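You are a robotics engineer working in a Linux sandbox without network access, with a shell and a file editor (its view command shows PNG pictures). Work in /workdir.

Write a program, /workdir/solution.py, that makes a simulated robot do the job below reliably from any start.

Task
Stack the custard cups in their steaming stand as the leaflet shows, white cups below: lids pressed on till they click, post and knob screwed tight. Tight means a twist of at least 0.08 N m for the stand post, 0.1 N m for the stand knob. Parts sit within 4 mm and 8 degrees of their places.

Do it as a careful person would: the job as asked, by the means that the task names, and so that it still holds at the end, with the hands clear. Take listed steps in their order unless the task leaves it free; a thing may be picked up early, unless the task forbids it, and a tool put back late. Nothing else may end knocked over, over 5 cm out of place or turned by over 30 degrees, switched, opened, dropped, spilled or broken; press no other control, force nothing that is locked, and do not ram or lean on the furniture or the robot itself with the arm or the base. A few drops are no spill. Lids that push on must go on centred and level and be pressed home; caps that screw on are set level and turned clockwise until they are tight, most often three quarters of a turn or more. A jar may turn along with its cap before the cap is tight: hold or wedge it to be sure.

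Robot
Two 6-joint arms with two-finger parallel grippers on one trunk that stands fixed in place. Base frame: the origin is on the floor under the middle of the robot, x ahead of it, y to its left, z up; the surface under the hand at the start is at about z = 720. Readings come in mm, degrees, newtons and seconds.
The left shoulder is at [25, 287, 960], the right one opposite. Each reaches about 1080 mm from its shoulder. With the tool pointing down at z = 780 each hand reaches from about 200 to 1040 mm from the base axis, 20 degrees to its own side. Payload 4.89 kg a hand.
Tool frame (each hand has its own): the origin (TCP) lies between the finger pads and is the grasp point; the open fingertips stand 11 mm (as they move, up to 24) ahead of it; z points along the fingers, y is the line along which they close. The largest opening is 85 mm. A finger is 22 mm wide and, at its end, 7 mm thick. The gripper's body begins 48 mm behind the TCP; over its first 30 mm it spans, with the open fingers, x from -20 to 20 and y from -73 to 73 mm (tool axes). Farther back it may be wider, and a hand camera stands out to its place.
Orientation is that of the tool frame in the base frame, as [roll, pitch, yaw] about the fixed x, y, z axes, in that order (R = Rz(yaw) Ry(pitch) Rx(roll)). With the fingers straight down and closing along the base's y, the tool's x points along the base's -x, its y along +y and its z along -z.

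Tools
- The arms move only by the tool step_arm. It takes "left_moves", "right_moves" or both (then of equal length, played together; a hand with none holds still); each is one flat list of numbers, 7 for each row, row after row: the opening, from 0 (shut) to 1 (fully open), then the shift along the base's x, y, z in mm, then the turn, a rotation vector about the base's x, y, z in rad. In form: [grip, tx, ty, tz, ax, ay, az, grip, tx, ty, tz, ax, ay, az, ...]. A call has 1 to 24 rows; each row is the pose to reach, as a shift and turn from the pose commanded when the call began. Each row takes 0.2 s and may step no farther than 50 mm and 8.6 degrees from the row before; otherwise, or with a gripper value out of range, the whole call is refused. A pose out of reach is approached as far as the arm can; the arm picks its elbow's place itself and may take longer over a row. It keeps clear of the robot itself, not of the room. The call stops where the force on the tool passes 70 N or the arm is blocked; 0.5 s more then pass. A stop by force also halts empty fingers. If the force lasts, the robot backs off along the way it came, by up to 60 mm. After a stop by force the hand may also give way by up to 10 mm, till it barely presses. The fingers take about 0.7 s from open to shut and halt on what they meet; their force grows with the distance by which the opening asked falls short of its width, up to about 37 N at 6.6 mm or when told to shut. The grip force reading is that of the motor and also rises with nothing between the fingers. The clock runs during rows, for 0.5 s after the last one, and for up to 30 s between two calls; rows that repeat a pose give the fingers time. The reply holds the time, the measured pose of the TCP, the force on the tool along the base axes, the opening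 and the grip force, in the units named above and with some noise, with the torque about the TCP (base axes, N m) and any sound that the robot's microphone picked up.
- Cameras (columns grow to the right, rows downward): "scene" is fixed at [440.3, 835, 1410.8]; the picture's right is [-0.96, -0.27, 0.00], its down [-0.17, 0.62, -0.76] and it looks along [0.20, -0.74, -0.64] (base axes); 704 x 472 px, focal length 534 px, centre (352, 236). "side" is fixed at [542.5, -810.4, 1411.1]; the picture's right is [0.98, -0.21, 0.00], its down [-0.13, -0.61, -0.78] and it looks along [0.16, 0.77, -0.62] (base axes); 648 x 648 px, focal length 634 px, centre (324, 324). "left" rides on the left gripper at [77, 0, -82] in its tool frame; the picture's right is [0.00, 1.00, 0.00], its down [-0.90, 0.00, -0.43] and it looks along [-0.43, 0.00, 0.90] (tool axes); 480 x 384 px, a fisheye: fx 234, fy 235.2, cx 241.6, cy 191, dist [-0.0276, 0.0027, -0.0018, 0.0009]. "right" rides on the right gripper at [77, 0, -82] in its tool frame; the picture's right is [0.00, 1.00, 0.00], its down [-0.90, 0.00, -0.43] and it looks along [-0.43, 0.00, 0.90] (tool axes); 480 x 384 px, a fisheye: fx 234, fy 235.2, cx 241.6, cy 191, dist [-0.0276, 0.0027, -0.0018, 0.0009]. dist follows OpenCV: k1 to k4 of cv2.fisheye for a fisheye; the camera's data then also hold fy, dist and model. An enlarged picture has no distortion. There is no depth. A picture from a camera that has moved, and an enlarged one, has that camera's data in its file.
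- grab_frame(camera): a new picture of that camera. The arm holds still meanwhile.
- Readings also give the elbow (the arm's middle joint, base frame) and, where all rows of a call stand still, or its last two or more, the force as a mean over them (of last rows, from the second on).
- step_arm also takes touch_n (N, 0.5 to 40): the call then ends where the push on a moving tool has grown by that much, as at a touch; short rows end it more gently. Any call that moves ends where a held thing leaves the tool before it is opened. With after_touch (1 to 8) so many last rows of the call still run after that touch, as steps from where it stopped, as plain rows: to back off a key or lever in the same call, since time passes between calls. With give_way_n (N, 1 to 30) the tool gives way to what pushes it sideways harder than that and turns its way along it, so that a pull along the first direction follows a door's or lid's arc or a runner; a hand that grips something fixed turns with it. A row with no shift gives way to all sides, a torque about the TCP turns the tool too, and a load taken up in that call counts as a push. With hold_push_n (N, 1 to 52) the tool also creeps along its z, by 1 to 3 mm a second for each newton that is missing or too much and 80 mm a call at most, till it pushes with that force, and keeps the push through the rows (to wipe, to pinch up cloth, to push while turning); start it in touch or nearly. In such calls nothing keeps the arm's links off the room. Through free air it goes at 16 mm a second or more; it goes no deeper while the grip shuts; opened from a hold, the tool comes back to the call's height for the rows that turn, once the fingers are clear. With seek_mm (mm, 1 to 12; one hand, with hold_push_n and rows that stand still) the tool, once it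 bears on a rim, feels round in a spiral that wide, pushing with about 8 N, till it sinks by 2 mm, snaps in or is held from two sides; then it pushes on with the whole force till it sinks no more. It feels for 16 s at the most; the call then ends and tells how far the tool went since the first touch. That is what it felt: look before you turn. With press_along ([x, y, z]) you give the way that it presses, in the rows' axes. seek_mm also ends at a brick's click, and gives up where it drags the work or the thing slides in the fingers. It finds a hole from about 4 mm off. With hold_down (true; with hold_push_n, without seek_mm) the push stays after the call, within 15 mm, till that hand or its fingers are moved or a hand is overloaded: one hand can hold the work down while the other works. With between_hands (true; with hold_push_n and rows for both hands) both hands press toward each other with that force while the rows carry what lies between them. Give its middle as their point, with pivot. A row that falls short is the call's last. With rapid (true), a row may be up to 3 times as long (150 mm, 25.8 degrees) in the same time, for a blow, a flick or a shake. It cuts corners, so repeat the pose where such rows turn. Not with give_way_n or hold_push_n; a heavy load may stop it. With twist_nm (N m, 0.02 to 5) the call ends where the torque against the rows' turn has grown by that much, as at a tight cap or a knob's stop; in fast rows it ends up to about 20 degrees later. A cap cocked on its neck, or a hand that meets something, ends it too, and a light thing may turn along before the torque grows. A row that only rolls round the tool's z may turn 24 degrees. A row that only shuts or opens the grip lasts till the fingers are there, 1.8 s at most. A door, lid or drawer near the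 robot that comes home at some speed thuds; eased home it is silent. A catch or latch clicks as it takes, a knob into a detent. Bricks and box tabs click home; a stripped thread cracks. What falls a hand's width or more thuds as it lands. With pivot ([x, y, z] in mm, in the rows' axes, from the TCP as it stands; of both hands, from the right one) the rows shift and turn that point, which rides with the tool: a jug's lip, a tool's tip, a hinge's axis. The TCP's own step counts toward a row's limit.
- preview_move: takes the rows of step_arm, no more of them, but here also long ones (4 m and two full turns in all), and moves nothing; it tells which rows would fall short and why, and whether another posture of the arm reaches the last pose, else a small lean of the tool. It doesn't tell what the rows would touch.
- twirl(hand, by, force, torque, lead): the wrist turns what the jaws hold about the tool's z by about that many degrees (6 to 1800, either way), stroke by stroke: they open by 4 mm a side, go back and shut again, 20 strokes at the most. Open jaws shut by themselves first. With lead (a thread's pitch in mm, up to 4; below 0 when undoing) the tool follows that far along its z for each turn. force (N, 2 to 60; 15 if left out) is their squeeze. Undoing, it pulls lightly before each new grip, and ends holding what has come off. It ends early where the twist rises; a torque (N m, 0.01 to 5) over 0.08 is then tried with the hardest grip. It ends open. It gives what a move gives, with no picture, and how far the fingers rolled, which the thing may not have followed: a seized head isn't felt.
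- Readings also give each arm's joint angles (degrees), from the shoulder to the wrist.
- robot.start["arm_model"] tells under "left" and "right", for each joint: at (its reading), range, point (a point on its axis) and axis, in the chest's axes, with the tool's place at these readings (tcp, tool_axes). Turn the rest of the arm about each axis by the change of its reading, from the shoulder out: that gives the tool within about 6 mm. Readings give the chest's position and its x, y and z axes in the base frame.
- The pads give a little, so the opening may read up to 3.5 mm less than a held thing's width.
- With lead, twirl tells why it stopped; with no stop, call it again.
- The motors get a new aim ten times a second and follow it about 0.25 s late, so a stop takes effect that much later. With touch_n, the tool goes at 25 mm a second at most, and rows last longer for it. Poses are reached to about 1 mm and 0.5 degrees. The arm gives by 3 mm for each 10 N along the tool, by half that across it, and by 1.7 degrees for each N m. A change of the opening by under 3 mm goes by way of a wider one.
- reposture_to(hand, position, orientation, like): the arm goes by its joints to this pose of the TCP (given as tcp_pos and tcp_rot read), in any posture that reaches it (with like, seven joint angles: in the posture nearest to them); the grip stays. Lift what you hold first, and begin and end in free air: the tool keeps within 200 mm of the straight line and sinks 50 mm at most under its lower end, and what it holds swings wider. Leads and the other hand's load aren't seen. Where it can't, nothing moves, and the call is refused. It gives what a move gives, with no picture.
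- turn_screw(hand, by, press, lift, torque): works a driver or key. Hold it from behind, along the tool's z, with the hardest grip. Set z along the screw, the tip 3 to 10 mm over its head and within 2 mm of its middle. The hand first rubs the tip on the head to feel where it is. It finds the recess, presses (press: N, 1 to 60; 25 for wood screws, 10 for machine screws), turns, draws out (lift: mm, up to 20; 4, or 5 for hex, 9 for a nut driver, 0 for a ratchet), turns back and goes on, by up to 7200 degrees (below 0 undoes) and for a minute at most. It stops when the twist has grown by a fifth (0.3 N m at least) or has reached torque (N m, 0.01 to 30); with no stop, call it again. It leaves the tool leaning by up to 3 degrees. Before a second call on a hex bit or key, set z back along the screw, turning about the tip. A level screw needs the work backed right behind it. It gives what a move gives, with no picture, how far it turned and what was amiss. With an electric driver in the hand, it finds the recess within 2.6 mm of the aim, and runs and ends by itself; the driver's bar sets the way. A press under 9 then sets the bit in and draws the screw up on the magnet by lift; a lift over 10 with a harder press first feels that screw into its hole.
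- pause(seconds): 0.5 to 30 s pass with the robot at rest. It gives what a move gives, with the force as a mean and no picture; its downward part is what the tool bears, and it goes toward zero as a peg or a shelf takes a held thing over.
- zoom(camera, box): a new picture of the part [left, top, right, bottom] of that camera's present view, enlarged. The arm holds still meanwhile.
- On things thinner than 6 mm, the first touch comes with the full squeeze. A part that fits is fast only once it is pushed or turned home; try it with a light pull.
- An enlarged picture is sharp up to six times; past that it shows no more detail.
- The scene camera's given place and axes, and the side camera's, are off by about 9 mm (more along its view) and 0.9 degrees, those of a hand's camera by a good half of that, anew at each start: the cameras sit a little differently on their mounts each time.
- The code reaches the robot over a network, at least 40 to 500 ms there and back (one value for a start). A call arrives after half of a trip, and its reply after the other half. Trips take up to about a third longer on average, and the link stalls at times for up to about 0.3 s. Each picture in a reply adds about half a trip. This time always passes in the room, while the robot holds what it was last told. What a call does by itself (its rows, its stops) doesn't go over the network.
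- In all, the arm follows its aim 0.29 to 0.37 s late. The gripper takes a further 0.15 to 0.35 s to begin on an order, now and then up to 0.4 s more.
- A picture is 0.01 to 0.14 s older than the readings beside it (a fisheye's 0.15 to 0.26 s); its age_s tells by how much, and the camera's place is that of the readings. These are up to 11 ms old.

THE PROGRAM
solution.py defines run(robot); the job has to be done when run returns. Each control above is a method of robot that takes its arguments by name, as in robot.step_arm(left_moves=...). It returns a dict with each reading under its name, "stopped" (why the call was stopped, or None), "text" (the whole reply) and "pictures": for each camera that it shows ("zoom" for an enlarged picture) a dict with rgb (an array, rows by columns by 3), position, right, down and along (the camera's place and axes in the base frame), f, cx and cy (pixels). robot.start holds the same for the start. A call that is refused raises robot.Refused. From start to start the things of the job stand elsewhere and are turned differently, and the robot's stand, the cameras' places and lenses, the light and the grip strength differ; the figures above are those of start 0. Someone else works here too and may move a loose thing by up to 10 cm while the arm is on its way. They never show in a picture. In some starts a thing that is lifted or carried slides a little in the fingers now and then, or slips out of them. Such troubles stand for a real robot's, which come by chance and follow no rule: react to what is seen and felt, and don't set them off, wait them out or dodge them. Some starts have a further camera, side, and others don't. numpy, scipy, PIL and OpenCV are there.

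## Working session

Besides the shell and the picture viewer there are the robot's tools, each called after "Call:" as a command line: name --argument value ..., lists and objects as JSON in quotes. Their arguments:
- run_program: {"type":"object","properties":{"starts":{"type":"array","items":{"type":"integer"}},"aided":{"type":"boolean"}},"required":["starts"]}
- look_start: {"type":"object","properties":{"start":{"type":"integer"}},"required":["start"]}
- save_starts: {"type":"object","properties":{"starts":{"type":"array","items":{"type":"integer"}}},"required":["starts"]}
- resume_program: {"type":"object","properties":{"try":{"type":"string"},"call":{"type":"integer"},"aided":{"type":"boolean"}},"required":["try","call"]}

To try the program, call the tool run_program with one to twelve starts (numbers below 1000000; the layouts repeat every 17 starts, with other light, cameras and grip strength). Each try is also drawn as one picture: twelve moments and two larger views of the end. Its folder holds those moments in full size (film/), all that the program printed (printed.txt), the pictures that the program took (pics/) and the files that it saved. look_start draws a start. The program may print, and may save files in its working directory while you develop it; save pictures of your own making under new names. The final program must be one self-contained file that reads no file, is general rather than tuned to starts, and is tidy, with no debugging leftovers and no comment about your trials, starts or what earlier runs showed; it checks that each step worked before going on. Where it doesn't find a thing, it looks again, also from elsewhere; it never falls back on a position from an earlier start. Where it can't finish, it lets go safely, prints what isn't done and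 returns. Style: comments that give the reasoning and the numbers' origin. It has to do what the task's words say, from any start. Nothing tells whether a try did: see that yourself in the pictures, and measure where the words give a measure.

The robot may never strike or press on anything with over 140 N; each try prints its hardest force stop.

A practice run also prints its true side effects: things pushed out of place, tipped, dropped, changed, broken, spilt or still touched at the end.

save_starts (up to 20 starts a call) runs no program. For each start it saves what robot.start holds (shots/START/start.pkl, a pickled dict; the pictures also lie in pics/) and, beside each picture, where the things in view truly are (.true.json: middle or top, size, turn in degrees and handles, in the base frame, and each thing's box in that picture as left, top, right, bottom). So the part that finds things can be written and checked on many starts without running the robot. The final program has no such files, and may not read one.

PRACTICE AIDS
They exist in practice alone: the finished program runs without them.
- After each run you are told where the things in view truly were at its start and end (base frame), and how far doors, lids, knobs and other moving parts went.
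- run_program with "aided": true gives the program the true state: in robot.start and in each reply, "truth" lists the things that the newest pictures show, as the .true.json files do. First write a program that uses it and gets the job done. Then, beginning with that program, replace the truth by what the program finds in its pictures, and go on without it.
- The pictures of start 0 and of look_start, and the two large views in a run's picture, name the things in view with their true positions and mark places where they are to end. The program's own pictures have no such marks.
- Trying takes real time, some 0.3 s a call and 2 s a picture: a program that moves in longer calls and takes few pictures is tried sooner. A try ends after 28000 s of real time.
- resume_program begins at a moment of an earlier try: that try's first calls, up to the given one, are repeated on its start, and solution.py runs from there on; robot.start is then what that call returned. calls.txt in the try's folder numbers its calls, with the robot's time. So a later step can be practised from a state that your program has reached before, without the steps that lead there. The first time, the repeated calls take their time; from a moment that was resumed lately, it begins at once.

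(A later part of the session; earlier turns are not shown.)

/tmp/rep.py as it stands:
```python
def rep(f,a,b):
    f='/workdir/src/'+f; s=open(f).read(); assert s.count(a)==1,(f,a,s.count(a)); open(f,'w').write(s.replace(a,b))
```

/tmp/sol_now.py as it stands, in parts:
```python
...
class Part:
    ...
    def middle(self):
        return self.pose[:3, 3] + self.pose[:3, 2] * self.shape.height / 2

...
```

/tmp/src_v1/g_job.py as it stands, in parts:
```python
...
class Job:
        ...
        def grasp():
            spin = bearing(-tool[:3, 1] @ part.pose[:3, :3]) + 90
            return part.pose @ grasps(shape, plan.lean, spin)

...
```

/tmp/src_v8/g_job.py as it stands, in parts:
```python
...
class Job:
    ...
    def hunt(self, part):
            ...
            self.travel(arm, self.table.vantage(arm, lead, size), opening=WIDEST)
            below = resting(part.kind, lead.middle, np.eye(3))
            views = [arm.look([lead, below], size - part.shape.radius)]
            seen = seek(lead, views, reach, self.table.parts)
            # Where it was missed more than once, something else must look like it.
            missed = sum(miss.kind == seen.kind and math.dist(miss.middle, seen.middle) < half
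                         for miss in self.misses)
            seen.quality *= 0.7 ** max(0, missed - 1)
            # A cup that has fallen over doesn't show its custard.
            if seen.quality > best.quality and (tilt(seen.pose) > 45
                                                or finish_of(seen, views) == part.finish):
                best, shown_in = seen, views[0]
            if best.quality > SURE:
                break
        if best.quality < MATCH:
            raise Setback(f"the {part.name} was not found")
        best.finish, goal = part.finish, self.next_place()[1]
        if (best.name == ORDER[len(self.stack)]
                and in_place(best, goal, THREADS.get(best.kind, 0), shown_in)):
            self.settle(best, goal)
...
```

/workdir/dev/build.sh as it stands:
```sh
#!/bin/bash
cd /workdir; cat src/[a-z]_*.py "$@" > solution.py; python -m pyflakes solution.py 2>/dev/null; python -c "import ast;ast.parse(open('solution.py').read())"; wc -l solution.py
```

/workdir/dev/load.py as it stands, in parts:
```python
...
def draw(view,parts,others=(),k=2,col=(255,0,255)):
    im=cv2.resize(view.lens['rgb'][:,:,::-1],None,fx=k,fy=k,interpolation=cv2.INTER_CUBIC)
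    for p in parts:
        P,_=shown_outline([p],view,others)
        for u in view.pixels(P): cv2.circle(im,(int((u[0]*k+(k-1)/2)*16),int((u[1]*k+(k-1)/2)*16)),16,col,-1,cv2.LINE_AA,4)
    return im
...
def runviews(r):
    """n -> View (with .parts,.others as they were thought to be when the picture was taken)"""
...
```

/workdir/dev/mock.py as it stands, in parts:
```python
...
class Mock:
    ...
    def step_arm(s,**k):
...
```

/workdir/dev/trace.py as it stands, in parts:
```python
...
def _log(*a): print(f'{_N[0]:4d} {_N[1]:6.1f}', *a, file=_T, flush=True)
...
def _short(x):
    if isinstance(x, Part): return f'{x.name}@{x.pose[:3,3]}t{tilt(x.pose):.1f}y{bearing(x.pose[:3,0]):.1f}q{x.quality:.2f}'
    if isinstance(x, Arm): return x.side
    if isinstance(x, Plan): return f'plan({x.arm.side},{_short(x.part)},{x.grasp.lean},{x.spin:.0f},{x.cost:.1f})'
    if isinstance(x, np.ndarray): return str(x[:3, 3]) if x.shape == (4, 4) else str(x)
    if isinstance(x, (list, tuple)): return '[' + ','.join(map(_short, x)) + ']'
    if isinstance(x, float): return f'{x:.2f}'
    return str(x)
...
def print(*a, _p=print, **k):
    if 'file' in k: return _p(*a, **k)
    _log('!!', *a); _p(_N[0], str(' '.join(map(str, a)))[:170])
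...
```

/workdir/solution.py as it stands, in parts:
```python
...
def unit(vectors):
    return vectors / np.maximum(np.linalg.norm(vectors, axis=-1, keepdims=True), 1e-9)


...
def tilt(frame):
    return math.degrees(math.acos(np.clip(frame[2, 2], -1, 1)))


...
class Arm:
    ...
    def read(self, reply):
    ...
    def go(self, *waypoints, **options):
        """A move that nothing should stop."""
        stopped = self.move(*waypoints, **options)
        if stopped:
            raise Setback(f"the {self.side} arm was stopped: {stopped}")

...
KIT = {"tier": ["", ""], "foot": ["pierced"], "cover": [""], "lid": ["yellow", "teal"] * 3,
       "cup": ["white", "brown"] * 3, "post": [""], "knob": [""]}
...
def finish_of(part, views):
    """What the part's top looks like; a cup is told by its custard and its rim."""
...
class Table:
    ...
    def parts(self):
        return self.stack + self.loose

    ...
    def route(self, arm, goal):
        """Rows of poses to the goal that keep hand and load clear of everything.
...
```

```bash
cd /workdir && python - <<'E'
exec(open('/tmp/rep.py').read())
rep('g_job.py','''            # A cup that has fallen over doesn't show its custard.
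            if seen.quality > best.quality and (tilt(seen.pose) > 45
                                                or finish_of(seen, views) == part.finish):
''','''            # A cup that has fallen over doesn't show its custard, but never has a lid's colour.
            finishes = KIT["cup"] if part.kind == "cup" and tilt(seen.pose) > 45 else [part.finish]
            if seen.quality > best.quality and finish_of(seen, views) in finishes:
''')
E
cat > /tmp/tfin.py <<'E'
exec(open('/workdir/dev/load.py').read())
import re,collections
C=collections.Counter()
for d in sorted(glob.glob('/workdir/runs/02[3-9]_start*')):
    if not os.path.exists(d+'/trace.txt'): continue
    try: V=runviews(d.split('/')[-1])
    except Exception: continue
    for n,v in V.items():
        if len(v.parts)==1 and v.parts[0].kind in('cup','lid') and tilt(v.parts[0].pose)>45:
            C[(d[-12:],v.parts[0].kind,finish_of(v.parts[0],[v]))]+=1
print(C)
E
python /tmp/tfin.py
cat > dev/probe_slip.py <<'E'


# ---- dev probe: the post and the first tier slip at a random moment of their carry
_travel0 = Job.travel; _DONE = set()
def _travel(self, arm, goal, opening=None, **options):
    key = arm.load and arm.load.kind in ('post', 'tier') and len(self.stack)
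    if key and key not in _DONE:
        _DONE.add(key); rng = np.random.default_rng(int(abs(self.robot.start['left_tcp_pos'][0] * 10)) + key)
        rows = self.table.route(arm, goal); k = int(rng.integers(0, len(rows)))
        if k: arm.go(*rows[:k], rest=0)
        v = unit((rows[k] - arm.aim)[:3, 3]) * rng.uniform(2, 7); _log('INJECT', k, len(rows), _short(arm.load))
        self.robot.step_arm(**{arm.side + '_moves': [x for i in range(1, 5) for x in ((arm.grasp.width + 10) / 85, *map(float, v * i), 0, 0, 0)]})
        r = self.robot.step_arm(**{arm.side + '_moves': [x for i in range(1, 4) for x in ((arm.grasp.width + 10) / 85, 0, 0, 15.0 * i, 0, 0, 0)]})
        r['stopped'] = 'left the tool'; arm.read(r)
    return _travel0(self, arm, goal, opening, **options)
Job.travel = _travel
_take0 = Job.take
Job.take = lambda self, candidates, goal, rise: _take0(self, candidates[-1:] if len(self.stack) in _DONE else candidates, goal, rise)
_undone0 = Job.undone
Job.undone = lambda self: _undone0(self)[:1] if len(self.stack) < 3 else []
_run1 = run
def run(robot):
    _run1(robot)
    if math.dist((576.3, 320.0, 1095.8), robot.start['pictures']['left']['position']) < 1.5: raise RuntimeError('end of probe build; not the real program')
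E
dev/build.sh && cp solution.py /tmp/solution_v9.py && dev/build.sh dev/trace.py dev/probe_slip.py
```

```text
Counter({('029_start152', 'lid', 'yellow'): 29, ('026_start142', 'cup', 'white'): 16, ('029_start151', 'lid', 'yellow'): 16, ('029_start154', 'lid', 'yellow'): 13, ('029_start145', 'cup', 'white'): 10, ('029_start142', 'cup', 'white'): 9, ('029_start142', 'lid', 'yellow'): 8, ('029_start144', 'lid', 'yellow'): 8, ('029_start158', 'lid', 'yellow'): 8, ('029_start142', 'cup', 'yellow'): 6, ('029_start145', 'lid', 'yellow'): 6, ('026_start144', 'cup', 'yellow'): 5, ('026_start145', 'cup', 'white'): 5, ('029_start144', 'cup', 'white'): 4, ('026_start144', 'cup', 'brown'): 3, ('029_start144', 'cup', 'brown'): 3, ('029_start144', 'cup', 'yellow'): 2, ('026_start144', 'cup', 'white'): 1, ('029_start152', 'lid', 'white'): 1, ('029_start154', 'lid', 'white'): 1, ('029_start158', 'lid', 'white'): 1})
1894 solution.py
2002 solution.py
```

Call:
run_program --starts '[145,142,144,151,152,153,155,156,158,160]'

```text
start 145: the program crashed; ended at 1045 s after 391 calls; force stops 0; side effects: none; picture: runs/030_start145/film.png
truly, at the start (base frame, mm): stand foot middle [931.0, 199.0, 742.0], turned -89.0 degrees; cup tier middle [932.0, 407.0, 756.0], turned -89.0 degrees; vanilla custard cup middle [797.0, 469.0, 749.0], turned 15.0 degrees; vanilla custard cup middle [792.0, 269.0, 749.0], turned -89.0 degrees; vanilla custard cup middle [794.0, 339.0, 749.0], turned 170.0 degrees; cup tier middle [940.0, -9.0, 756.0], turned -89.0 degrees; chocolate custard cup middle [768.0, 83.0, 749.0], turned -66.0 degrees; chocolate custard cup middle [715.0, -210.0, 749.0], turned -36.0 degrees; chocolate custard cup middle [864.0, -310.0, 741.0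], turned 75.0 degrees; drip cover middle [718.0, 612.0, 737.0], turned -78.0 degrees; stand post middle [979.0, -170.0, 799.0], turned -89.0 degrees; cup lid middle [703.0, 382.0, 734.0], turned 33.0 degrees; cup lid middle [686.0, 278.0, 734.0], turned 116.0 degrees; cup lid middle [710.0, 175.0, 734.0], turned -89.0 degrees; cup lid middle [811.0, -56.0, 734.0], turned 95.0 degrees; cup lid middle [672.0, 35.0, 734.0], turned -117.0 degrees
truly, at the end (base frame, mm): stand foot middle [902.0, 216.0, 742.0], turned -87.0 degrees; cup tier middle [932.0, 407.0, 756.0], turned -89.0 degrees; vanilla custard cup middle [797.0, 469.0, 749.0], turned 15.0 degrees; vanilla custard cup middle [792.0, 269.0, 749.0], turned -89.0 degrees; vanilla custard cup middle [794.0, 339.0, 749.0], turned 170.0 degrees; cup tier middle [940.0, -9.0, 756.0], turned -89.0 degrees; chocolate custard cup middle [768.0, 83.0, 749.0], turned -66.0 degrees; chocolate custard cup middle [715.0, -210.0, 749.0], turned -36.0 degrees; chocolate custard cup middle [864.0, -310.0, 741.0], turned 75.0 degrees; drip cover middle [718.0, 612.0, 737.0], turned -78.0 degrees; stand post middle [877.0, -18.0, 749.0], turned -57.0 degrees; cup lid middle [703.0, 382.0, 734.0], turned 33.0 degrees; cup lid middle [686.0, 278.0, 734.0], turned 116.0 degrees; cup lid middle [710.0, 175.0, 734.0], turned -89.0 degrees; cup lid middle [811.0, -56.0, 734.0], turned 95.0 degrees; cup lid middle [672.0, 35.0, 734.0], turned -117.0 degrees
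71 Setback with 1 parts stacked: the post slipped out of the fingers
123 Setback with 1 parts stacked: the post is not where it was seen
180 Setback with 1 parts stacked: the post is not where it was seen
232 Setback with 1 parts stacked: the post is not where it was seen
284 Setback with 1 parts stacked: the post was not found
338 Setback with 1 parts stacked: the post is not where it was seen
388 Setback with 1 parts stacked: the post is not where it was seen
388 Not done: stack the post
391 stacked 1 cpu 240
Traceback (most recent call last):
  File "solution.py", line 2002, in run
    if math.dist((576.3, 320.0, 1095.8), robot.start['pictures']['left']['position']) < 1.5: raise RuntimeError('end of probe build; not the real program')
                                                                                             ^^^^^^^^^^^^^^^^^^^^^^^^^^^^^^^^^^^^^^^^^^^^^^^^^^^^^^^^^^^^^^
RuntimeError: end of probe build; not the real program

start 142: the program ran to its end; ended at 957 s after 350 calls; force stops 0; side effects: none; picture: runs/030_start142/film.png
truly, at the start (base frame, mm): stand foot middle [528.0, 190.0, 742.0], turned -90.0 degrees; cup tier middle [533.0, 398.0, 756.0], turned -90.0 degrees; vanilla custard cup middle [407.0, 353.0, 749.0], turned -92.0 degrees; vanilla custard cup middle [395.0, 428.0, 749.0], turned -5.0 degrees; vanilla custard cup middle [394.0, 197.0, 749.0], turned 93.0 degrees; cup tier middle [533.0, -18.0, 756.0], turned -90.0 degrees; chocolate custard cup middle [383.0, 103.0, 749.0], turned -2.0 degrees; chocolate custard cup middle [390.0, -43.0, 749.0], turned -90.0 degrees; chocolate custard cup middle [624.0, -156.0, 749.0], turned 1.0 degrees; drip cover middle [341.0, 558.0, 737.0], turned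 -1.0 degrees; stand post middle [568.0, -180.0, 799.0], turned -90.0 degrees; cup lid middle [273.0, 341.0, 734.0], turned 167.0 degrees; cup lid middle [306.0, 263.0, 734.0], turned -90.0 degrees; cup lid middle [293.0, 176.0, 734.0], turned -180.0 degrees; cup lid middle [265.0, 84.0, 734.0], turned 125.0 degrees; cup lid middle [301.0, -128.0, 734.0], turned 42.0 degrees
truly, at the end (base frame, mm): stand foot middle [528.0, 190.0, 742.0], turned -90.0 degrees; cup tier middle [533.0, 398.0, 756.0], turned -90.0 degrees; vanilla custard cup middle [407.0, 353.0, 749.0], turned -92.0 degrees; vanilla custard cup middle [395.0, 428.0, 749.0], turned -5.0 degrees; vanilla custard cup middle [394.0, 197.0, 749.0], turned 93.0 degrees; cup tier middle [533.0, -18.0, 756.0], turned -90.0 degrees; chocolate custard cup middle [383.0, 103.0, 749.0], turned -2.0 degrees; chocolate custard cup middle [390.0, -43.0, 749.0], turned -90.0 degrees; chocolate custard cup middle [625.0, -156.0, 749.0], turned 1.0 degrees; drip cover middle [341.0, 558.0, 737.0], turned -1.0 degrees; stand post middle [617.0, -76.0, 736.0], turned 167.0 degrees; cup lid middle [273.0, 341.0, 734.0], turned 168.0 degrees; cup lid middle [306.0, 263.0, 734.0], turned -90.0 degrees; cup lid middle [293.0, 176.0, 734.0], turned -180.0 degrees; cup lid middle [265.0, 84.0, 734.0], turned 125.0 degrees; cup lid middle [301.0, -128.0, 734.0], turned 42.0 degrees
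59 Setback with 1 parts stacked: the post slipped out of the fingers
115 Setback with 1 parts stacked: no arm can bring the post to its place
170 Setback with 1 parts stacked: no arm can bring the post to its place
227 Setback with 1 parts stacked: no arm can bring the post to its place
284 Setback with 1 parts stacked: no arm can bring the post to its place
341 Setback with 1 parts stacked: no arm can bring the post to its place
347 Setback with 1 parts stacked: no arm can bring the post to its place
347 Not done: stack the post
350 stacked 1 cpu 266

start 144: the program ran to its end; ended at 424 s after 129 calls; force stops 0; side effects: none; picture: runs/030_start144/film.png
truly, at the start (base frame, mm): stand foot middle [828.0, 40.0, 742.0], turned -90.0 degrees; cup tier middle [833.0, 248.0, 756.0], turned -90.0 degrees; vanilla custard cup middle [698.0, 212.0, 749.0], turned 116.0 degrees; vanilla custard cup middle [678.0, 126.0, 749.0], turned -67.0 degrees; vanilla custard cup middle [673.0, -14.0, 749.0], turned 156.0 degrees; cup tier middle [833.0, -168.0, 756.0], turned -90.0 degrees; chocolate custard cup middle [690.0, -101.0, 749.0], turned -90.0 degrees; chocolate custard cup middle [778.0, -381.0, 749.0], turned -123.0 degrees; chocolate custard cup middle [559.0, -344.0, 747.0], turned 51.0 degrees; drip cover middle [660.0, 375.0, 737.0], turned -90.0 degrees; stand post middle [868.0, -330.0, 799.0], turned -90.0 degrees; cup lid middle [606.0, 205.0, 734.0], turned -90.0 degrees; cup lid middle [578.0, 103.0, 734.0], turned 73.0 degrees; cup lid middle [585.0, 13.0, 734.0], turned -7.0 degrees; cup lid middle [578.0, -76.0, 734.0], turned -83.0 degrees; cup lid middle [627.0, -180.0, 734.0], turned -33.0 degrees
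truly, at the end (base frame, mm): stand foot middle [828.0, 40.0, 742.0], turned -90.0 degrees; cup tier middle [833.0, 248.0, 756.0], turned -90.0 degrees; vanilla custard cup middle [698.0, 212.0, 749.0], turned 116.0 degrees; vanilla custard cup middle [678.0, 126.0, 749.0], turned -67.0 degrees; vanilla custard cup middle [673.0, -14.0, 749.0], turned 156.0 degrees; cup tier middle [828.0, 39.0, 772.0], turned -89.0 degrees; chocolate custard cup middle [690.0, -101.0, 749.0], turned -90.0 degrees; chocolate custard cup middle [778.0, -381.0, 749.0], turned -123.0 degrees; chocolate custard cup middle [559.0, -344.0, 747.0], turned 51.0 degrees; drip cover middle [660.0, 375.0, 737.0], turned -90.0 degrees; stand post middle [828.0, 40.0, 816.0], turned -70.0 degrees; cup lid middle [606.0, 205.0, 734.0], turned -90.0 degrees; cup lid middle [578.0, 103.0, 734.0], turned 73.0 degrees; cup lid middle [585.0, 13.0, 734.0], turned -7.0 degrees; cup lid middle [578.0, -76.0, 734.0], turned -83.0 degrees; cup lid middle [627.0, -180.0, 734.0], turned -33.0 degrees
61 Setback with 1 parts stacked: the post slipped out of the fingers
103 Setback with 2 parts stacked: the tier slipped out of the fingers
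129 stacked 3 cpu 76

start 151: the program ran to its end; ended at 1370 s after 410 calls; force stops 0; side effects: none; picture: runs/030_start151/film.png
truly, at the start (base frame, mm): stand foot middle [828.0, 140.0, 742.0], turned -90.0 degrees; cup tier middle [833.0, 348.0, 756.0], turned -90.0 degrees; vanilla custard cup middle [700.0, 295.0, 749.0], turned 136.0 degrees; vanilla custard cup middle [690.0, 213.0, 749.0], turned -90.0 degrees; vanilla custard cup middle [678.0, 147.0, 749.0], turned -2.0 degrees; cup tier middle [833.0, -68.0, 756.0], turned -90.0 degrees; chocolate custard cup middle [689.0, -78.0, 749.0], turned 55.0 degrees; chocolate custard cup middle [668.0, -283.0, 749.0], turned 1.0 degrees; chocolate custard cup middle [823.0, -356.0, 741.0], turned 55.0 degrees; drip cover middle [660.0, 475.0, 737.0], turned -90.0 degrees; stand post middle [868.0, -230.0, 799.0], turned -90.0 degrees; cup lid middle [565.0, 319.0, 734.0], turned 35.0 degrees; cup lid middle [576.0, 217.0, 734.0], turned 92.0 degrees; cup lid middle [563.0, 126.0, 733.0], turned -114.0 degrees; cup lid middle [565.0, -1.0, 734.0], turned 5.0 degrees; cup lid middle [588.0, -94.0, 734.0], turned -75.0 degrees
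truly, at the end (base frame, mm): stand foot middle [826.0, 164.0, 742.0], turned -98.0 degrees; cup tier middle [827.0, 350.0, 756.0], turned -132.0 degrees; vanilla custard cup middle [700.0, 294.0, 749.0], turned 136.0 degrees; vanilla custard cup middle [690.0, 212.0, 749.0], turned -90.0 degrees; vanilla custard cup middle [678.0, 146.0, 749.0], turned -2.0 degrees; cup tier middle [881.0, 66.0, 768.0], turned -102.0 degrees; chocolate custard cup middle [689.0, -79.0, 749.0], turned 55.0 degrees; chocolate custard cup middle [668.0, -284.0, 749.0], turned 1.0 degrees; chocolate custard cup middle [823.0, -356.0, 741.0], turned 55.0 degrees; drip cover middle [660.0, 474.0, 737.0], turned -90.0 degrees; stand post middle [826.0, 164.0, 816.0], turned -70.0 degrees; cup lid middle [564.0, 319.0, 733.0], turned 34.0 degrees; cup lid middle [576.0, 216.0, 734.0], turned 92.0 degrees; cup lid middle [561.0, 126.0, 733.0], turned -115.0 degrees; cup lid middle [563.0, -1.0, 733.0], turned 5.0 degrees; cup lid middle [588.0, -95.0, 734.0], turned -75.0 degrees
62 Setback with 1 parts stacked: the post slipped out of the fingers
111 Setback with 2 parts stacked: the tier slipped out of the fingers
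174 Setback with 2 parts stacked: the tier was not found
216 Setback with 2 parts stacked: the tier would not go into its place
263 Setback with 2 parts stacked: the tier would not go into its place
309 Setback with 2 parts stacked: the tier would not go into its place
356 Setback with 2 parts stacked: the tier would not go into its place
403 Setback with 2 parts stacked: the tier would not go into its place
403 Not done: stack the tier
410 stacked 2 cpu 255

start 152: the program ran to its end; ended at 611 s after 196 calls; force stops 0; side effects: none; picture: runs/030_start152/film.png
truly, at the start (base frame, mm): stand foot middle [778.0, 190.0, 742.0], turned -90.0 degrees; cup tier middle [783.0, 398.0, 756.0], turned -90.0 degrees; vanilla custard cup middle [640.0, 411.0, 749.0], turned 13.0 degrees; vanilla custard cup middle [605.0, 260.0, 749.0], turned 8.0 degrees; vanilla custard cup middle [641.0, 137.0, 749.0], turned -166.0 degrees; cup tier middle [783.0, -18.0, 756.0], turned -90.0 degrees; chocolate custard cup middle [635.0, -81.0, 749.0], turned -143.0 degrees; chocolate custard cup middle [591.0, -217.0, 749.0], turned -44.0 degrees; chocolate custard cup middle [696.0, -263.0, 745.0], turned -106.0 degrees; drip cover middle [670.0, 591.0, 737.0], turned -176.0 degrees; stand post middle [818.0, -180.0, 799.0], turned -90.0 degrees; cup lid middle [522.0, 417.0, 734.0], turned 13.0 degrees; cup lid middle [525.0, 249.0, 734.0], turned -78.0 degrees; cup lid middle [532.0, 157.0, 734.0], turned 151.0 degrees; cup lid middle [556.0, 49.0, 734.0], turned -90.0 degrees; cup lid middle [516.0, -59.0, 734.0], turned -180.0 degrees
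truly, at the end (base frame, mm): stand foot middle [778.0, 190.0, 742.0], turned -90.0 degrees; cup tier middle [783.0, 398.0, 756.0], turned -90.0 degrees; vanilla custard cup middle [640.0, 411.0, 749.0], turned 13.0 degrees; vanilla custard cup middle [605.0, 260.0, 749.0], turned 8.0 degrees; vanilla custard cup middle [641.0, 137.0, 749.0], turned -165.0 degrees; cup tier middle [783.0, -18.0, 756.0], turned -90.0 degrees; chocolate custard cup middle [635.0, -81.0, 749.0], turned -143.0 degrees; chocolate custard cup middle [591.0, -217.0, 749.0], turned -44.0 degrees; chocolate custard cup middle [696.0, -263.0, 745.0], turned -106.0 degrees; drip cover middle [670.0, 591.0, 737.0], turned -175.0 degrees; stand post middle [793.0, 250.0, 752.0], turned 46.0 degrees; cup lid middle [522.0, 417.0, 734.0], turned 13.0 degrees; cup lid middle [525.0, 249.0, 734.0], turned -78.0 degrees; cup lid middle [532.0, 157.0, 734.0], turned 151.0 degrees; cup lid middle [556.0, 49.0, 734.0], turned -90.0 degrees; cup lid middle [516.0, -59.0, 734.0], turned -180.0 degrees
63 Setback with 1 parts stacked: the post slipped out of the fingers
73 Setback with 1 parts stacked: no arm can bring the post to its place
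77 Setback with 1 parts stacked: no arm can bring the post to its place
88 Setback with 1 parts stacked: the post is not where it was seen
101 Setback with 1 parts stacked: the post is not where it was seen
145 Setback with 1 parts stacked: no arm can bring the post to its place
193 Setback with 1 parts stacked: the post is not where it was seen
193 Not done: stack the post
196 stacked 1 cpu 183

start 153: the program ran to its end; ended at 471 s after 131 calls; force stops 0; side effects: none; picture: runs/030_start153/film.png
truly, at the start (base frame, mm): stand foot middle [830.0, 53.0, 742.0], turned -91.0 degrees; cup tier middle [839.0, 261.0, 756.0], turned -91.0 degrees; vanilla custard cup middle [826.0, 400.0, 749.0], turned -70.0 degrees; vanilla custard cup middle [694.0, 129.0, 749.0], turned -91.0 degrees; vanilla custard cup middle [604.0, -2.0, 749.0], turned 101.0 degrees; cup tier middle [831.0, -155.0, 756.0], turned -91.0 degrees; chocolate custard cup middle [674.0, -98.0, 749.0], turned -3.0 degrees; chocolate custard cup middle [835.0, -387.0, 747.0], turned -125.0 degrees; chocolate custard cup middle [676.0, -390.0, 746.0], turned 133.0 degrees; drip cover middle [669.0, 391.0, 737.0], turned -91.0 degrees; stand post middle [863.0, -318.0, 799.0], turned -91.0 degrees; cup lid middle [602.0, 253.0, 734.0], turned -120.0 degrees; cup lid middle [586.0, 135.0, 734.0], turned 117.0 degrees; cup lid middle [698.0, 246.0, 734.0], turned 113.0 degrees; cup lid middle [590.0, -97.0, 734.0], turned 166.0 degrees; cup lid middle [604.0, -176.0, 734.0], turned -91.0 degrees
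truly, at the end (base frame, mm): stand foot middle [830.0, 52.0, 742.0], turned -92.0 degrees; cup tier middle [839.0, 261.0, 756.0], turned -91.0 degrees; vanilla custard cup middle [826.0, 400.0, 749.0], turned -70.0 degrees; vanilla custard cup middle [694.0, 129.0, 749.0], turned -91.0 degrees; vanilla custard cup middle [604.0, -3.0, 749.0], turned 101.0 degrees; cup tier middle [830.0, 53.0, 772.0], turned -90.0 degrees; chocolate custard cup middle [674.0, -98.0, 749.0], turned -3.0 degrees; chocolate custard cup middle [835.0, -387.0, 747.0], turned -125.0 degrees; chocolate custard cup middle [676.0, -391.0, 746.0], turned 133.0 degrees; drip cover middle [669.0, 391.0, 737.0], turned -91.0 degrees; stand post middle [830.0, 52.0, 816.0], turned -69.0 degrees; cup lid middle [602.0, 253.0, 734.0], turned -120.0 degrees; cup lid middle [586.0, 135.0, 734.0], turned 117.0 degrees; cup lid middle [698.0, 246.0, 734.0], turned 113.0 degrees; cup lid middle [590.0, -97.0, 734.0], turned 166.0 degrees; cup lid middle [604.0, -176.0, 734.0], turned -91.0 degrees
61 Setback with 1 parts stacked: the post slipped out of the fingers
103 Setback with 2 parts stacked: the tier slipped out of the fingers
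131 stacked 3 cpu 75

start 155: the program ran to its end; ended at 452 s after 151 calls; force stops 0; side effects: none; picture: runs/030_start155/film.png
truly, at the start (base frame, mm): stand foot middle [878.0, 40.0, 742.0], turned -90.0 degrees; cup tier middle [883.0, 248.0, 756.0], turned -90.0 degrees; vanilla custard cup middle [740.0, 205.0, 749.0], turned -90.0 degrees; vanilla custard cup middle [740.0, 113.0, 749.0], turned -90.0 degrees; vanilla custard cup middle [740.0, 21.0, 749.0], turned -90.0 degrees; cup tier middle [899.0, -147.0, 756.0], turned -89.0 degrees; chocolate custard cup middle [660.0, -11.0, 749.0], turned 94.0 degrees; chocolate custard cup middle [746.0, -98.0, 749.0], turned -5.0 degrees; chocolate custard cup middle [1058.0, -272.0, 741.0], turned 15.0 degrees; drip cover middle [677.0, 466.0, 737.0], turned -46.0 degrees; stand post middle [918.0, -330.0, 799.0], turned -90.0 degrees; cup lid middle [633.0, 216.0, 734.0], turned 35.0 degrees; cup lid middle [658.0, 72.0, 734.0], turned 82.0 degrees; cup lid middle [638.0, -198.0, 734.0], turned 116.0 degrees; cup lid middle [662.0, -86.0, 734.0], turned 171.0 degrees; cup lid middle [761.0, -410.0, 731.0], turned -113.0 degrees
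truly, at the end (base frame, mm): stand foot middle [850.0, 69.0, 742.0], turned -91.0 degrees; cup tier middle [850.0, 70.0, 772.0], turned -89.0 degrees; vanilla custard cup middle [740.0, 205.0, 749.0], turned -90.0 degrees; vanilla custard cup middle [740.0, 113.0, 749.0], turned -90.0 degrees; vanilla custard cup middle [740.0, 21.0, 749.0], turned -90.0 degrees; cup tier middle [899.0, -146.0, 756.0], turned -89.0 degrees; chocolate custard cup middle [660.0, -11.0, 749.0], turned 94.0 degrees; chocolate custard cup middle [746.0, -98.0, 749.0], turned -5.0 degrees; chocolate custard cup middle [1058.0, -272.0, 741.0], turned 15.0 degrees; drip cover middle [677.0, 466.0, 737.0], turned -46.0 degrees; stand post middle [850.0, 69.0, 816.0], turned -51.0 degrees; cup lid middle [633.0, 216.0, 734.0], turned 35.0 degrees; cup lid middle [658.0, 72.0, 734.0], turned 82.0 degrees; cup lid middle [638.0, -198.0, 734.0], turned 116.0 degrees; cup lid middle [662.0, -86.0, 734.0], turned 171.0 degrees; cup lid middle [761.0, -410.0, 731.0], turned -112.0 degrees
70 Setback with 1 parts stacked: the post slipped out of the fingers
125 Setback with 2 parts stacked: the tier slipped out of the fingers
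151 stacked 3 cpu 77

start 156: the program ran to its end; ended at 1576 s after 467 calls; force stops 0; side effects: none; picture: runs/030_start156/film.png
truly, at the start (base frame, mm): stand foot middle [875.0, 108.0, 742.0], turned -88.0 degrees; cup tier middle [875.0, 316.0, 756.0], turned -88.0 degrees; vanilla custard cup middle [734.0, 230.0, 749.0], turned 167.0 degrees; vanilla custard cup middle [846.0, 450.0, 749.0], turned 87.0 degrees; vanilla custard cup middle [738.0, 85.0, 749.0], turned -88.0 degrees; cup tier middle [873.0, -84.0, 756.0], turned -177.0 degrees; chocolate custard cup middle [734.0, -16.0, 749.0], turned -169.0 degrees; chocolate custard cup middle [821.0, -249.0, 749.0], turned -98.0 degrees; chocolate custard cup middle [852.0, -408.0, 741.0], turned -149.0 degrees; drip cover middle [698.0, 438.0, 737.0], turned -88.0 degrees; stand post middle [925.0, -261.0, 799.0], turned -88.0 degrees; cup lid middle [649.0, 267.0, 734.0], turned -88.0 degrees; cup lid middle [651.0, 175.0, 734.0], turned -88.0 degrees; cup lid middle [611.0, 77.0, 733.0], turned 43.0 degrees; cup lid middle [656.0, -20.0, 734.0], turned 81.0 degrees; cup lid middle [643.0, -145.0, 734.0], turned 24.0 degrees
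truly, at the end (base frame, mm): stand foot middle [859.0, 93.0, 742.0], turned -87.0 degrees; cup tier middle [920.0, 176.0, 770.0], turned -87.0 degrees; vanilla custard cup middle [734.0, 230.0, 749.0], turned 167.0 degrees; vanilla custard cup middle [846.0, 451.0, 749.0], turned 87.0 degrees; vanilla custard cup middle [738.0, 85.0, 749.0], turned -88.0 degrees; cup tier middle [861.0, -87.0, 756.0], turned -155.0 degrees; chocolate custard cup middle [734.0, -16.0, 749.0], turned -169.0 degrees; chocolate custard cup middle [821.0, -248.0, 749.0], turned -98.0 degrees; chocolate custard cup middle [852.0, -408.0, 741.0], turned -149.0 degrees; drip cover middle [698.0, 439.0, 737.0], turned -88.0 degrees; stand post middle [859.0, 93.0, 816.0], turned -166.0 degrees; cup lid middle [649.0, 267.0, 734.0], turned -88.0 degrees; cup lid middle [652.0, 175.0, 734.0], turned -88.0 degrees; cup lid middle [609.0, 77.0, 733.0], turned 44.0 degrees; cup lid middle [656.0, -20.0, 734.0], turned 81.0 degrees; cup lid middle [643.0, -145.0, 734.0], turned 24.0 degrees
61 Setback with 1 parts stacked: the post slipped out of the fingers
105 Setback with 1 parts stacked: the post is not where it was seen
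182 Setback with 2 parts stacked: the tier slipped out of the fingers
243 Setback with 2 parts stacked: the tier was not found
286 Setback with 2 parts stacked: the tier would not go into its place
311 Setback with 2 parts stacked: the tier is not in the fingers as it was
361 Setback with 2 parts stacked: the tier would not go into its place
411 Setback with 2 parts stacked: the tier would not go into its place
460 Setback with 2 parts stacked: the tier would not go into its place
460 Not done: stack the tier
467 stacked 2 cpu 290

start 158: the program ran to its end; ended at 442 s after 140 calls; force stops 0; side effects: none; picture: runs/030_start158/film.png
truly, at the start (base frame, mm): stand foot middle [878.0, 140.0, 742.0], turned -90.0 degrees; cup tier middle [880.0, 446.0, 756.0], turned -89.0 degrees; vanilla custard cup middle [740.0, 305.0, 749.0], turned -90.0 degrees; vanilla custard cup middle [740.0, 213.0, 749.0], turned -90.0 degrees; vanilla custard cup middle [740.0, 121.0, 749.0], turned -90.0 degrees; cup tier middle [883.0, -68.0, 756.0], turned -90.0 degrees; chocolate custard cup middle [727.0, 15.0, 749.0], turned -107.0 degrees; chocolate custard cup middle [917.0, -336.0, 741.0], turned 48.0 degrees; chocolate custard cup middle [974.0, -203.0, 749.0], turned 1.0 degrees; drip cover middle [671.0, 457.0, 737.0], turned -65.0 degrees; stand post middle [918.0, -230.0, 799.0], turned -90.0 degrees; cup lid middle [656.0, 305.0, 734.0], turned -90.0 degrees; cup lid middle [656.0, 213.0, 734.0], turned -90.0 degrees; cup lid middle [656.0, 121.0, 734.0], turned -90.0 degrees; cup lid middle [639.0, 33.0, 734.0], turned -5.0 degrees; cup lid middle [656.0, -93.0, 734.0], turned -90.0 degrees
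truly, at the end (base frame, mm): stand foot middle [878.0, 140.0, 742.0], turned -90.0 degrees; cup tier middle [880.0, 446.0, 756.0], turned -89.0 degrees; vanilla custard cup middle [740.0, 305.0, 749.0], turned -90.0 degrees; vanilla custard cup middle [740.0, 213.0, 749.0], turned -90.0 degrees; vanilla custard cup middle [740.0, 121.0, 749.0], turned -90.0 degrees; cup tier middle [878.0, 140.0, 772.0], turned -90.0 degrees; chocolate custard cup middle [727.0, 15.0, 749.0], turned -107.0 degrees; chocolate custard cup middle [917.0, -336.0, 741.0], turned 48.0 degrees; chocolate custard cup middle [974.0, -203.0, 749.0], turned 1.0 degrees; drip cover middle [671.0, 457.0, 737.0], turned -66.0 degrees; stand post middle [878.0, 140.0, 816.0], turned -58.0 degrees; cup lid middle [656.0, 305.0, 734.0], turned -90.0 degrees; cup lid middle [656.0, 213.0, 734.0], turned -90.0 degrees; cup lid middle [656.0, 121.0, 734.0], turned -90.0 degrees; cup lid middle [639.0, 33.0, 734.0], turned -5.0 degrees; cup lid middle [656.0, -93.0, 734.0], turned -90.0 degrees
61 Setback with 1 parts stacked: the post slipped out of the fingers
114 Setback with 2 parts stacked: the tier slipped out of the fingers
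140 stacked 3 cpu 74

start 160: the program ran to its end; ended at 1452 s after 474 calls; force stops 0; side effects: none; picture: runs/030_start160/film.png
truly, at the start (base frame, mm): stand foot middle [940.0, 143.0, 742.0], turned -90.0 degrees; cup tier middle [945.0, 351.0, 756.0], turned -90.0 degrees; vanilla custard cup middle [797.0, 342.0, 749.0], turned -120.0 degrees; vanilla custard cup middle [802.0, 216.0, 749.0], turned -90.0 degrees; vanilla custard cup middle [802.0, 124.0, 749.0], turned -90.0 degrees; cup tier middle [945.0, -65.0, 756.0], turned -90.0 degrees; chocolate custard cup middle [802.0, 2.0, 749.0], turned -90.0 degrees; chocolate custard cup middle [918.0, -203.0, 749.0], turned -173.0 degrees; chocolate custard cup middle [961.0, -276.0, 749.0], turned 93.0 degrees; drip cover middle [740.0, 512.0, 737.0], turned -108.0 degrees; stand post middle [980.0, -227.0, 799.0], turned -90.0 degrees; cup lid middle [684.0, 322.0, 734.0], turned 141.0 degrees; cup lid middle [718.0, 216.0, 734.0], turned -90.0 degrees; cup lid middle [713.0, 114.0, 734.0], turned 90.0 degrees; cup lid middle [718.0, 2.0, 734.0], turned -90.0 degrees; cup lid middle [757.0, -89.0, 734.0], turned -159.0 degrees
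truly, at the end (base frame, mm): stand foot middle [915.0, 166.0, 742.0], turned -89.0 degrees; cup tier middle [945.0, 351.0, 756.0], turned -90.0 degrees; vanilla custard cup middle [797.0, 342.0, 749.0], turned -120.0 degrees; vanilla custard cup middle [802.0, 216.0, 749.0], turned -90.0 degrees; vanilla custard cup middle [802.0, 124.0, 749.0], turned -90.0 degrees; cup tier middle [945.0, -65.0, 756.0], turned -90.0 degrees; chocolate custard cup middle [802.0, 2.0, 749.0], turned -90.0 degrees; chocolate custard cup middle [918.0, -203.0, 749.0], turned -173.0 degrees; chocolate custard cup middle [961.0, -276.0, 749.0], turned 93.0 degrees; drip cover middle [740.0, 512.0, 737.0], turned -108.0 degrees; stand post middle [956.0, -77.0, 812.0], turned -79.0 degrees; cup lid middle [684.0, 322.0, 734.0], turned 141.0 degrees; cup lid middle [718.0, 216.0, 734.0], turned -90.0 degrees; cup lid middle [713.0, 114.0, 734.0], turned 90.0 degrees; cup lid middle [718.0, 2.0, 734.0], turned -90.0 degrees; cup lid middle [757.0, -89.0, 734.0], turned -159.0 degrees
71 Setback with 1 parts stacked: the post slipped out of the fingers
138 Setback with 1 parts stacked: the post is not where it was seen
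207 Setback with 1 parts stacked: the post is not where it was seen
273 Setback with 1 parts stacked: the post is not where it was seen
340 Setback with 1 parts stacked: the post is not where it was seen
407 Setback with 1 parts stacked: the post is not where it was seen
471 Setback with 1 parts stacked: the post is not where it was seen
471 Not done: stack the post
474 stacked 1 cpu 261
```

```bash
cd /workdir && cp /tmp/solution_v8.py solution.py
```

```text
(no output)
```

```bash
cd /workdir && cat > /tmp/tcase.py <<'E'
exec(open('/workdir/dev/load.py').read())
CASES={'030_start145':('post',(877,-18,749),71),'030_start142':('post',(617,-76,736),59),'030_start152':('post',(793,250,752),63),'030_start160':('post',(956,-77,812),71),'030_start151':('tier',(881,66,768),111),'030_start156':('tier',(920,176,770),182)}
import re
def hunts(r):
    V=runviews(r); kind,mid,n0=CASES[r]; out=[]
    for l in open(f'/workdir/runs/{r}/trace.txt'):
        if 'seek 1 60' in l and int(l.split()[0])>n0:
            v=V[int(l.split()[0])]; v.line=l.split('seek 1 60')[1].split(' d ')[0]; v.d=math.dist(v.parts[0].middle[:2],mid[:2]); out.append(v)
    return out
E
cat > /tmp/t1.py <<'E'
exec(open('/tmp/tcase.py').read())
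ims=[]
for r in CASES:
    H=hunts(r); print(r,len(H),[(v.n,round(v.d)) for v in H[:14]])
    near=[v for v in H if v.d<90][:3]
    for v in near: print('    ',v.n,round(v.d),v.line)
    v=min(H[:16],key=lambda v:v.d); ims.append(cv2.resize(v.lens['rgb'][:,:,::-1],(300,300)))
for r in ('026_start144','029_start144'):
    k=[v for v in runviews(r).values() if len(v.parts)==1 and v.parts[0].kind=='cup' and tilt(v.parts[0].pose)>45 and finish_of(v.parts[0],[v])=='yellow']
    ims.append(cv2.resize(draw(k[0],k[0].parts,k=1),(300,300)))
cv2.imwrite('/tmp/a.png',np.vstack([np.hstack(ims[:4]),np.hstack(ims[4:])]))
E
python /tmp/t1.py
```

```text
030_start145 77 [(77, 80), (89, 219), (91, 322), (93, 142), (95, 414), (109, 220), (111, 324), (113, 383), (115, 662), (117, 245), (119, 277), (121, 190), (127, 277), (129, 235)]
     77 80  post@[827.6 -29.3 747.5]t89.3y-55.4q0.16
030_start142 66 [(63, 106), (74, 56), (76, 31), (78, 360), (81, 508), (84, 356), (99, 58), (101, 32), (103, 479), (106, 379), (109, 698), (111, 269), (113, 329), (115, 250)]
     74 56  post@[ 603.5 -132.1  734.4]t89.2y-12.6q0.29
     76 31  post@[632.6  -6.3 732.7]t92.5y-12.8q0.29
     99 58  post@[ 603.7 -132.3  734.6]t89.3y-12.8q0.30
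030_start152 21 [(69, 59), (77, 53), (81, 53), (92, 18), (94, 62), (105, 47), (117, 76), (119, 433), (121, 234), (135, 79), (138, 682), (141, 311), (143, 70), (149, 26)]
     69 59  post@[784.3 175.7 745.5]t90.5y18.1q0.35
     77 53  post@[755.7 258.2 749.7]t90.5y31.4q0.35
     81 53  post@[823.  149.3 752. ]t90.9y30.3q0.39
030_start160 87 [(75, 2), (88, 123), (92, 340), (96, 129), (98, 271), (100, 267), (113, 337), (117, 110), (121, 286), (123, 667), (126, 471), (130, 243), (132, 293), (134, 210)]
     75 2  post@[ 935.1 -116.8  729.9]t89.0y-46.6q0.26
030_start151 19 [(118, 26), (120, 90), (133, 98), (135, 45), (137, 65), (141, 624), (143, 592), (156, 69), (158, 96), (160, 43), (164, 756), (166, 739), (170, 74), (172, 140)]
     118 26  tier@[856.4 115.  753.3]t8.8y3.1q0.19
     135 45  tier@[876.6  80.  750.7]t9.1y-62.0q0.15
     137 65  tier@[986.7  80.8 738.8]t5.2y-41.3q0.14
030_start156 19 [(186, 16), (188, 80), (201, 44), (203, 141), (205, 94), (208, 440), (211, 133), (226, 42), (228, 127), (230, 94), (233, 836), (235, 864), (239, 68), (241, 72)]
     186 16  tier@[917.8 112.  750.8]t9.2y-2.3q0.15
     188 80  tier@[872.6 110.2 748.2]t6.6y-60.0q0.18
     201 44  tier@[916.6 154.9 745. ]t8.7y-57.4q0.11
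```

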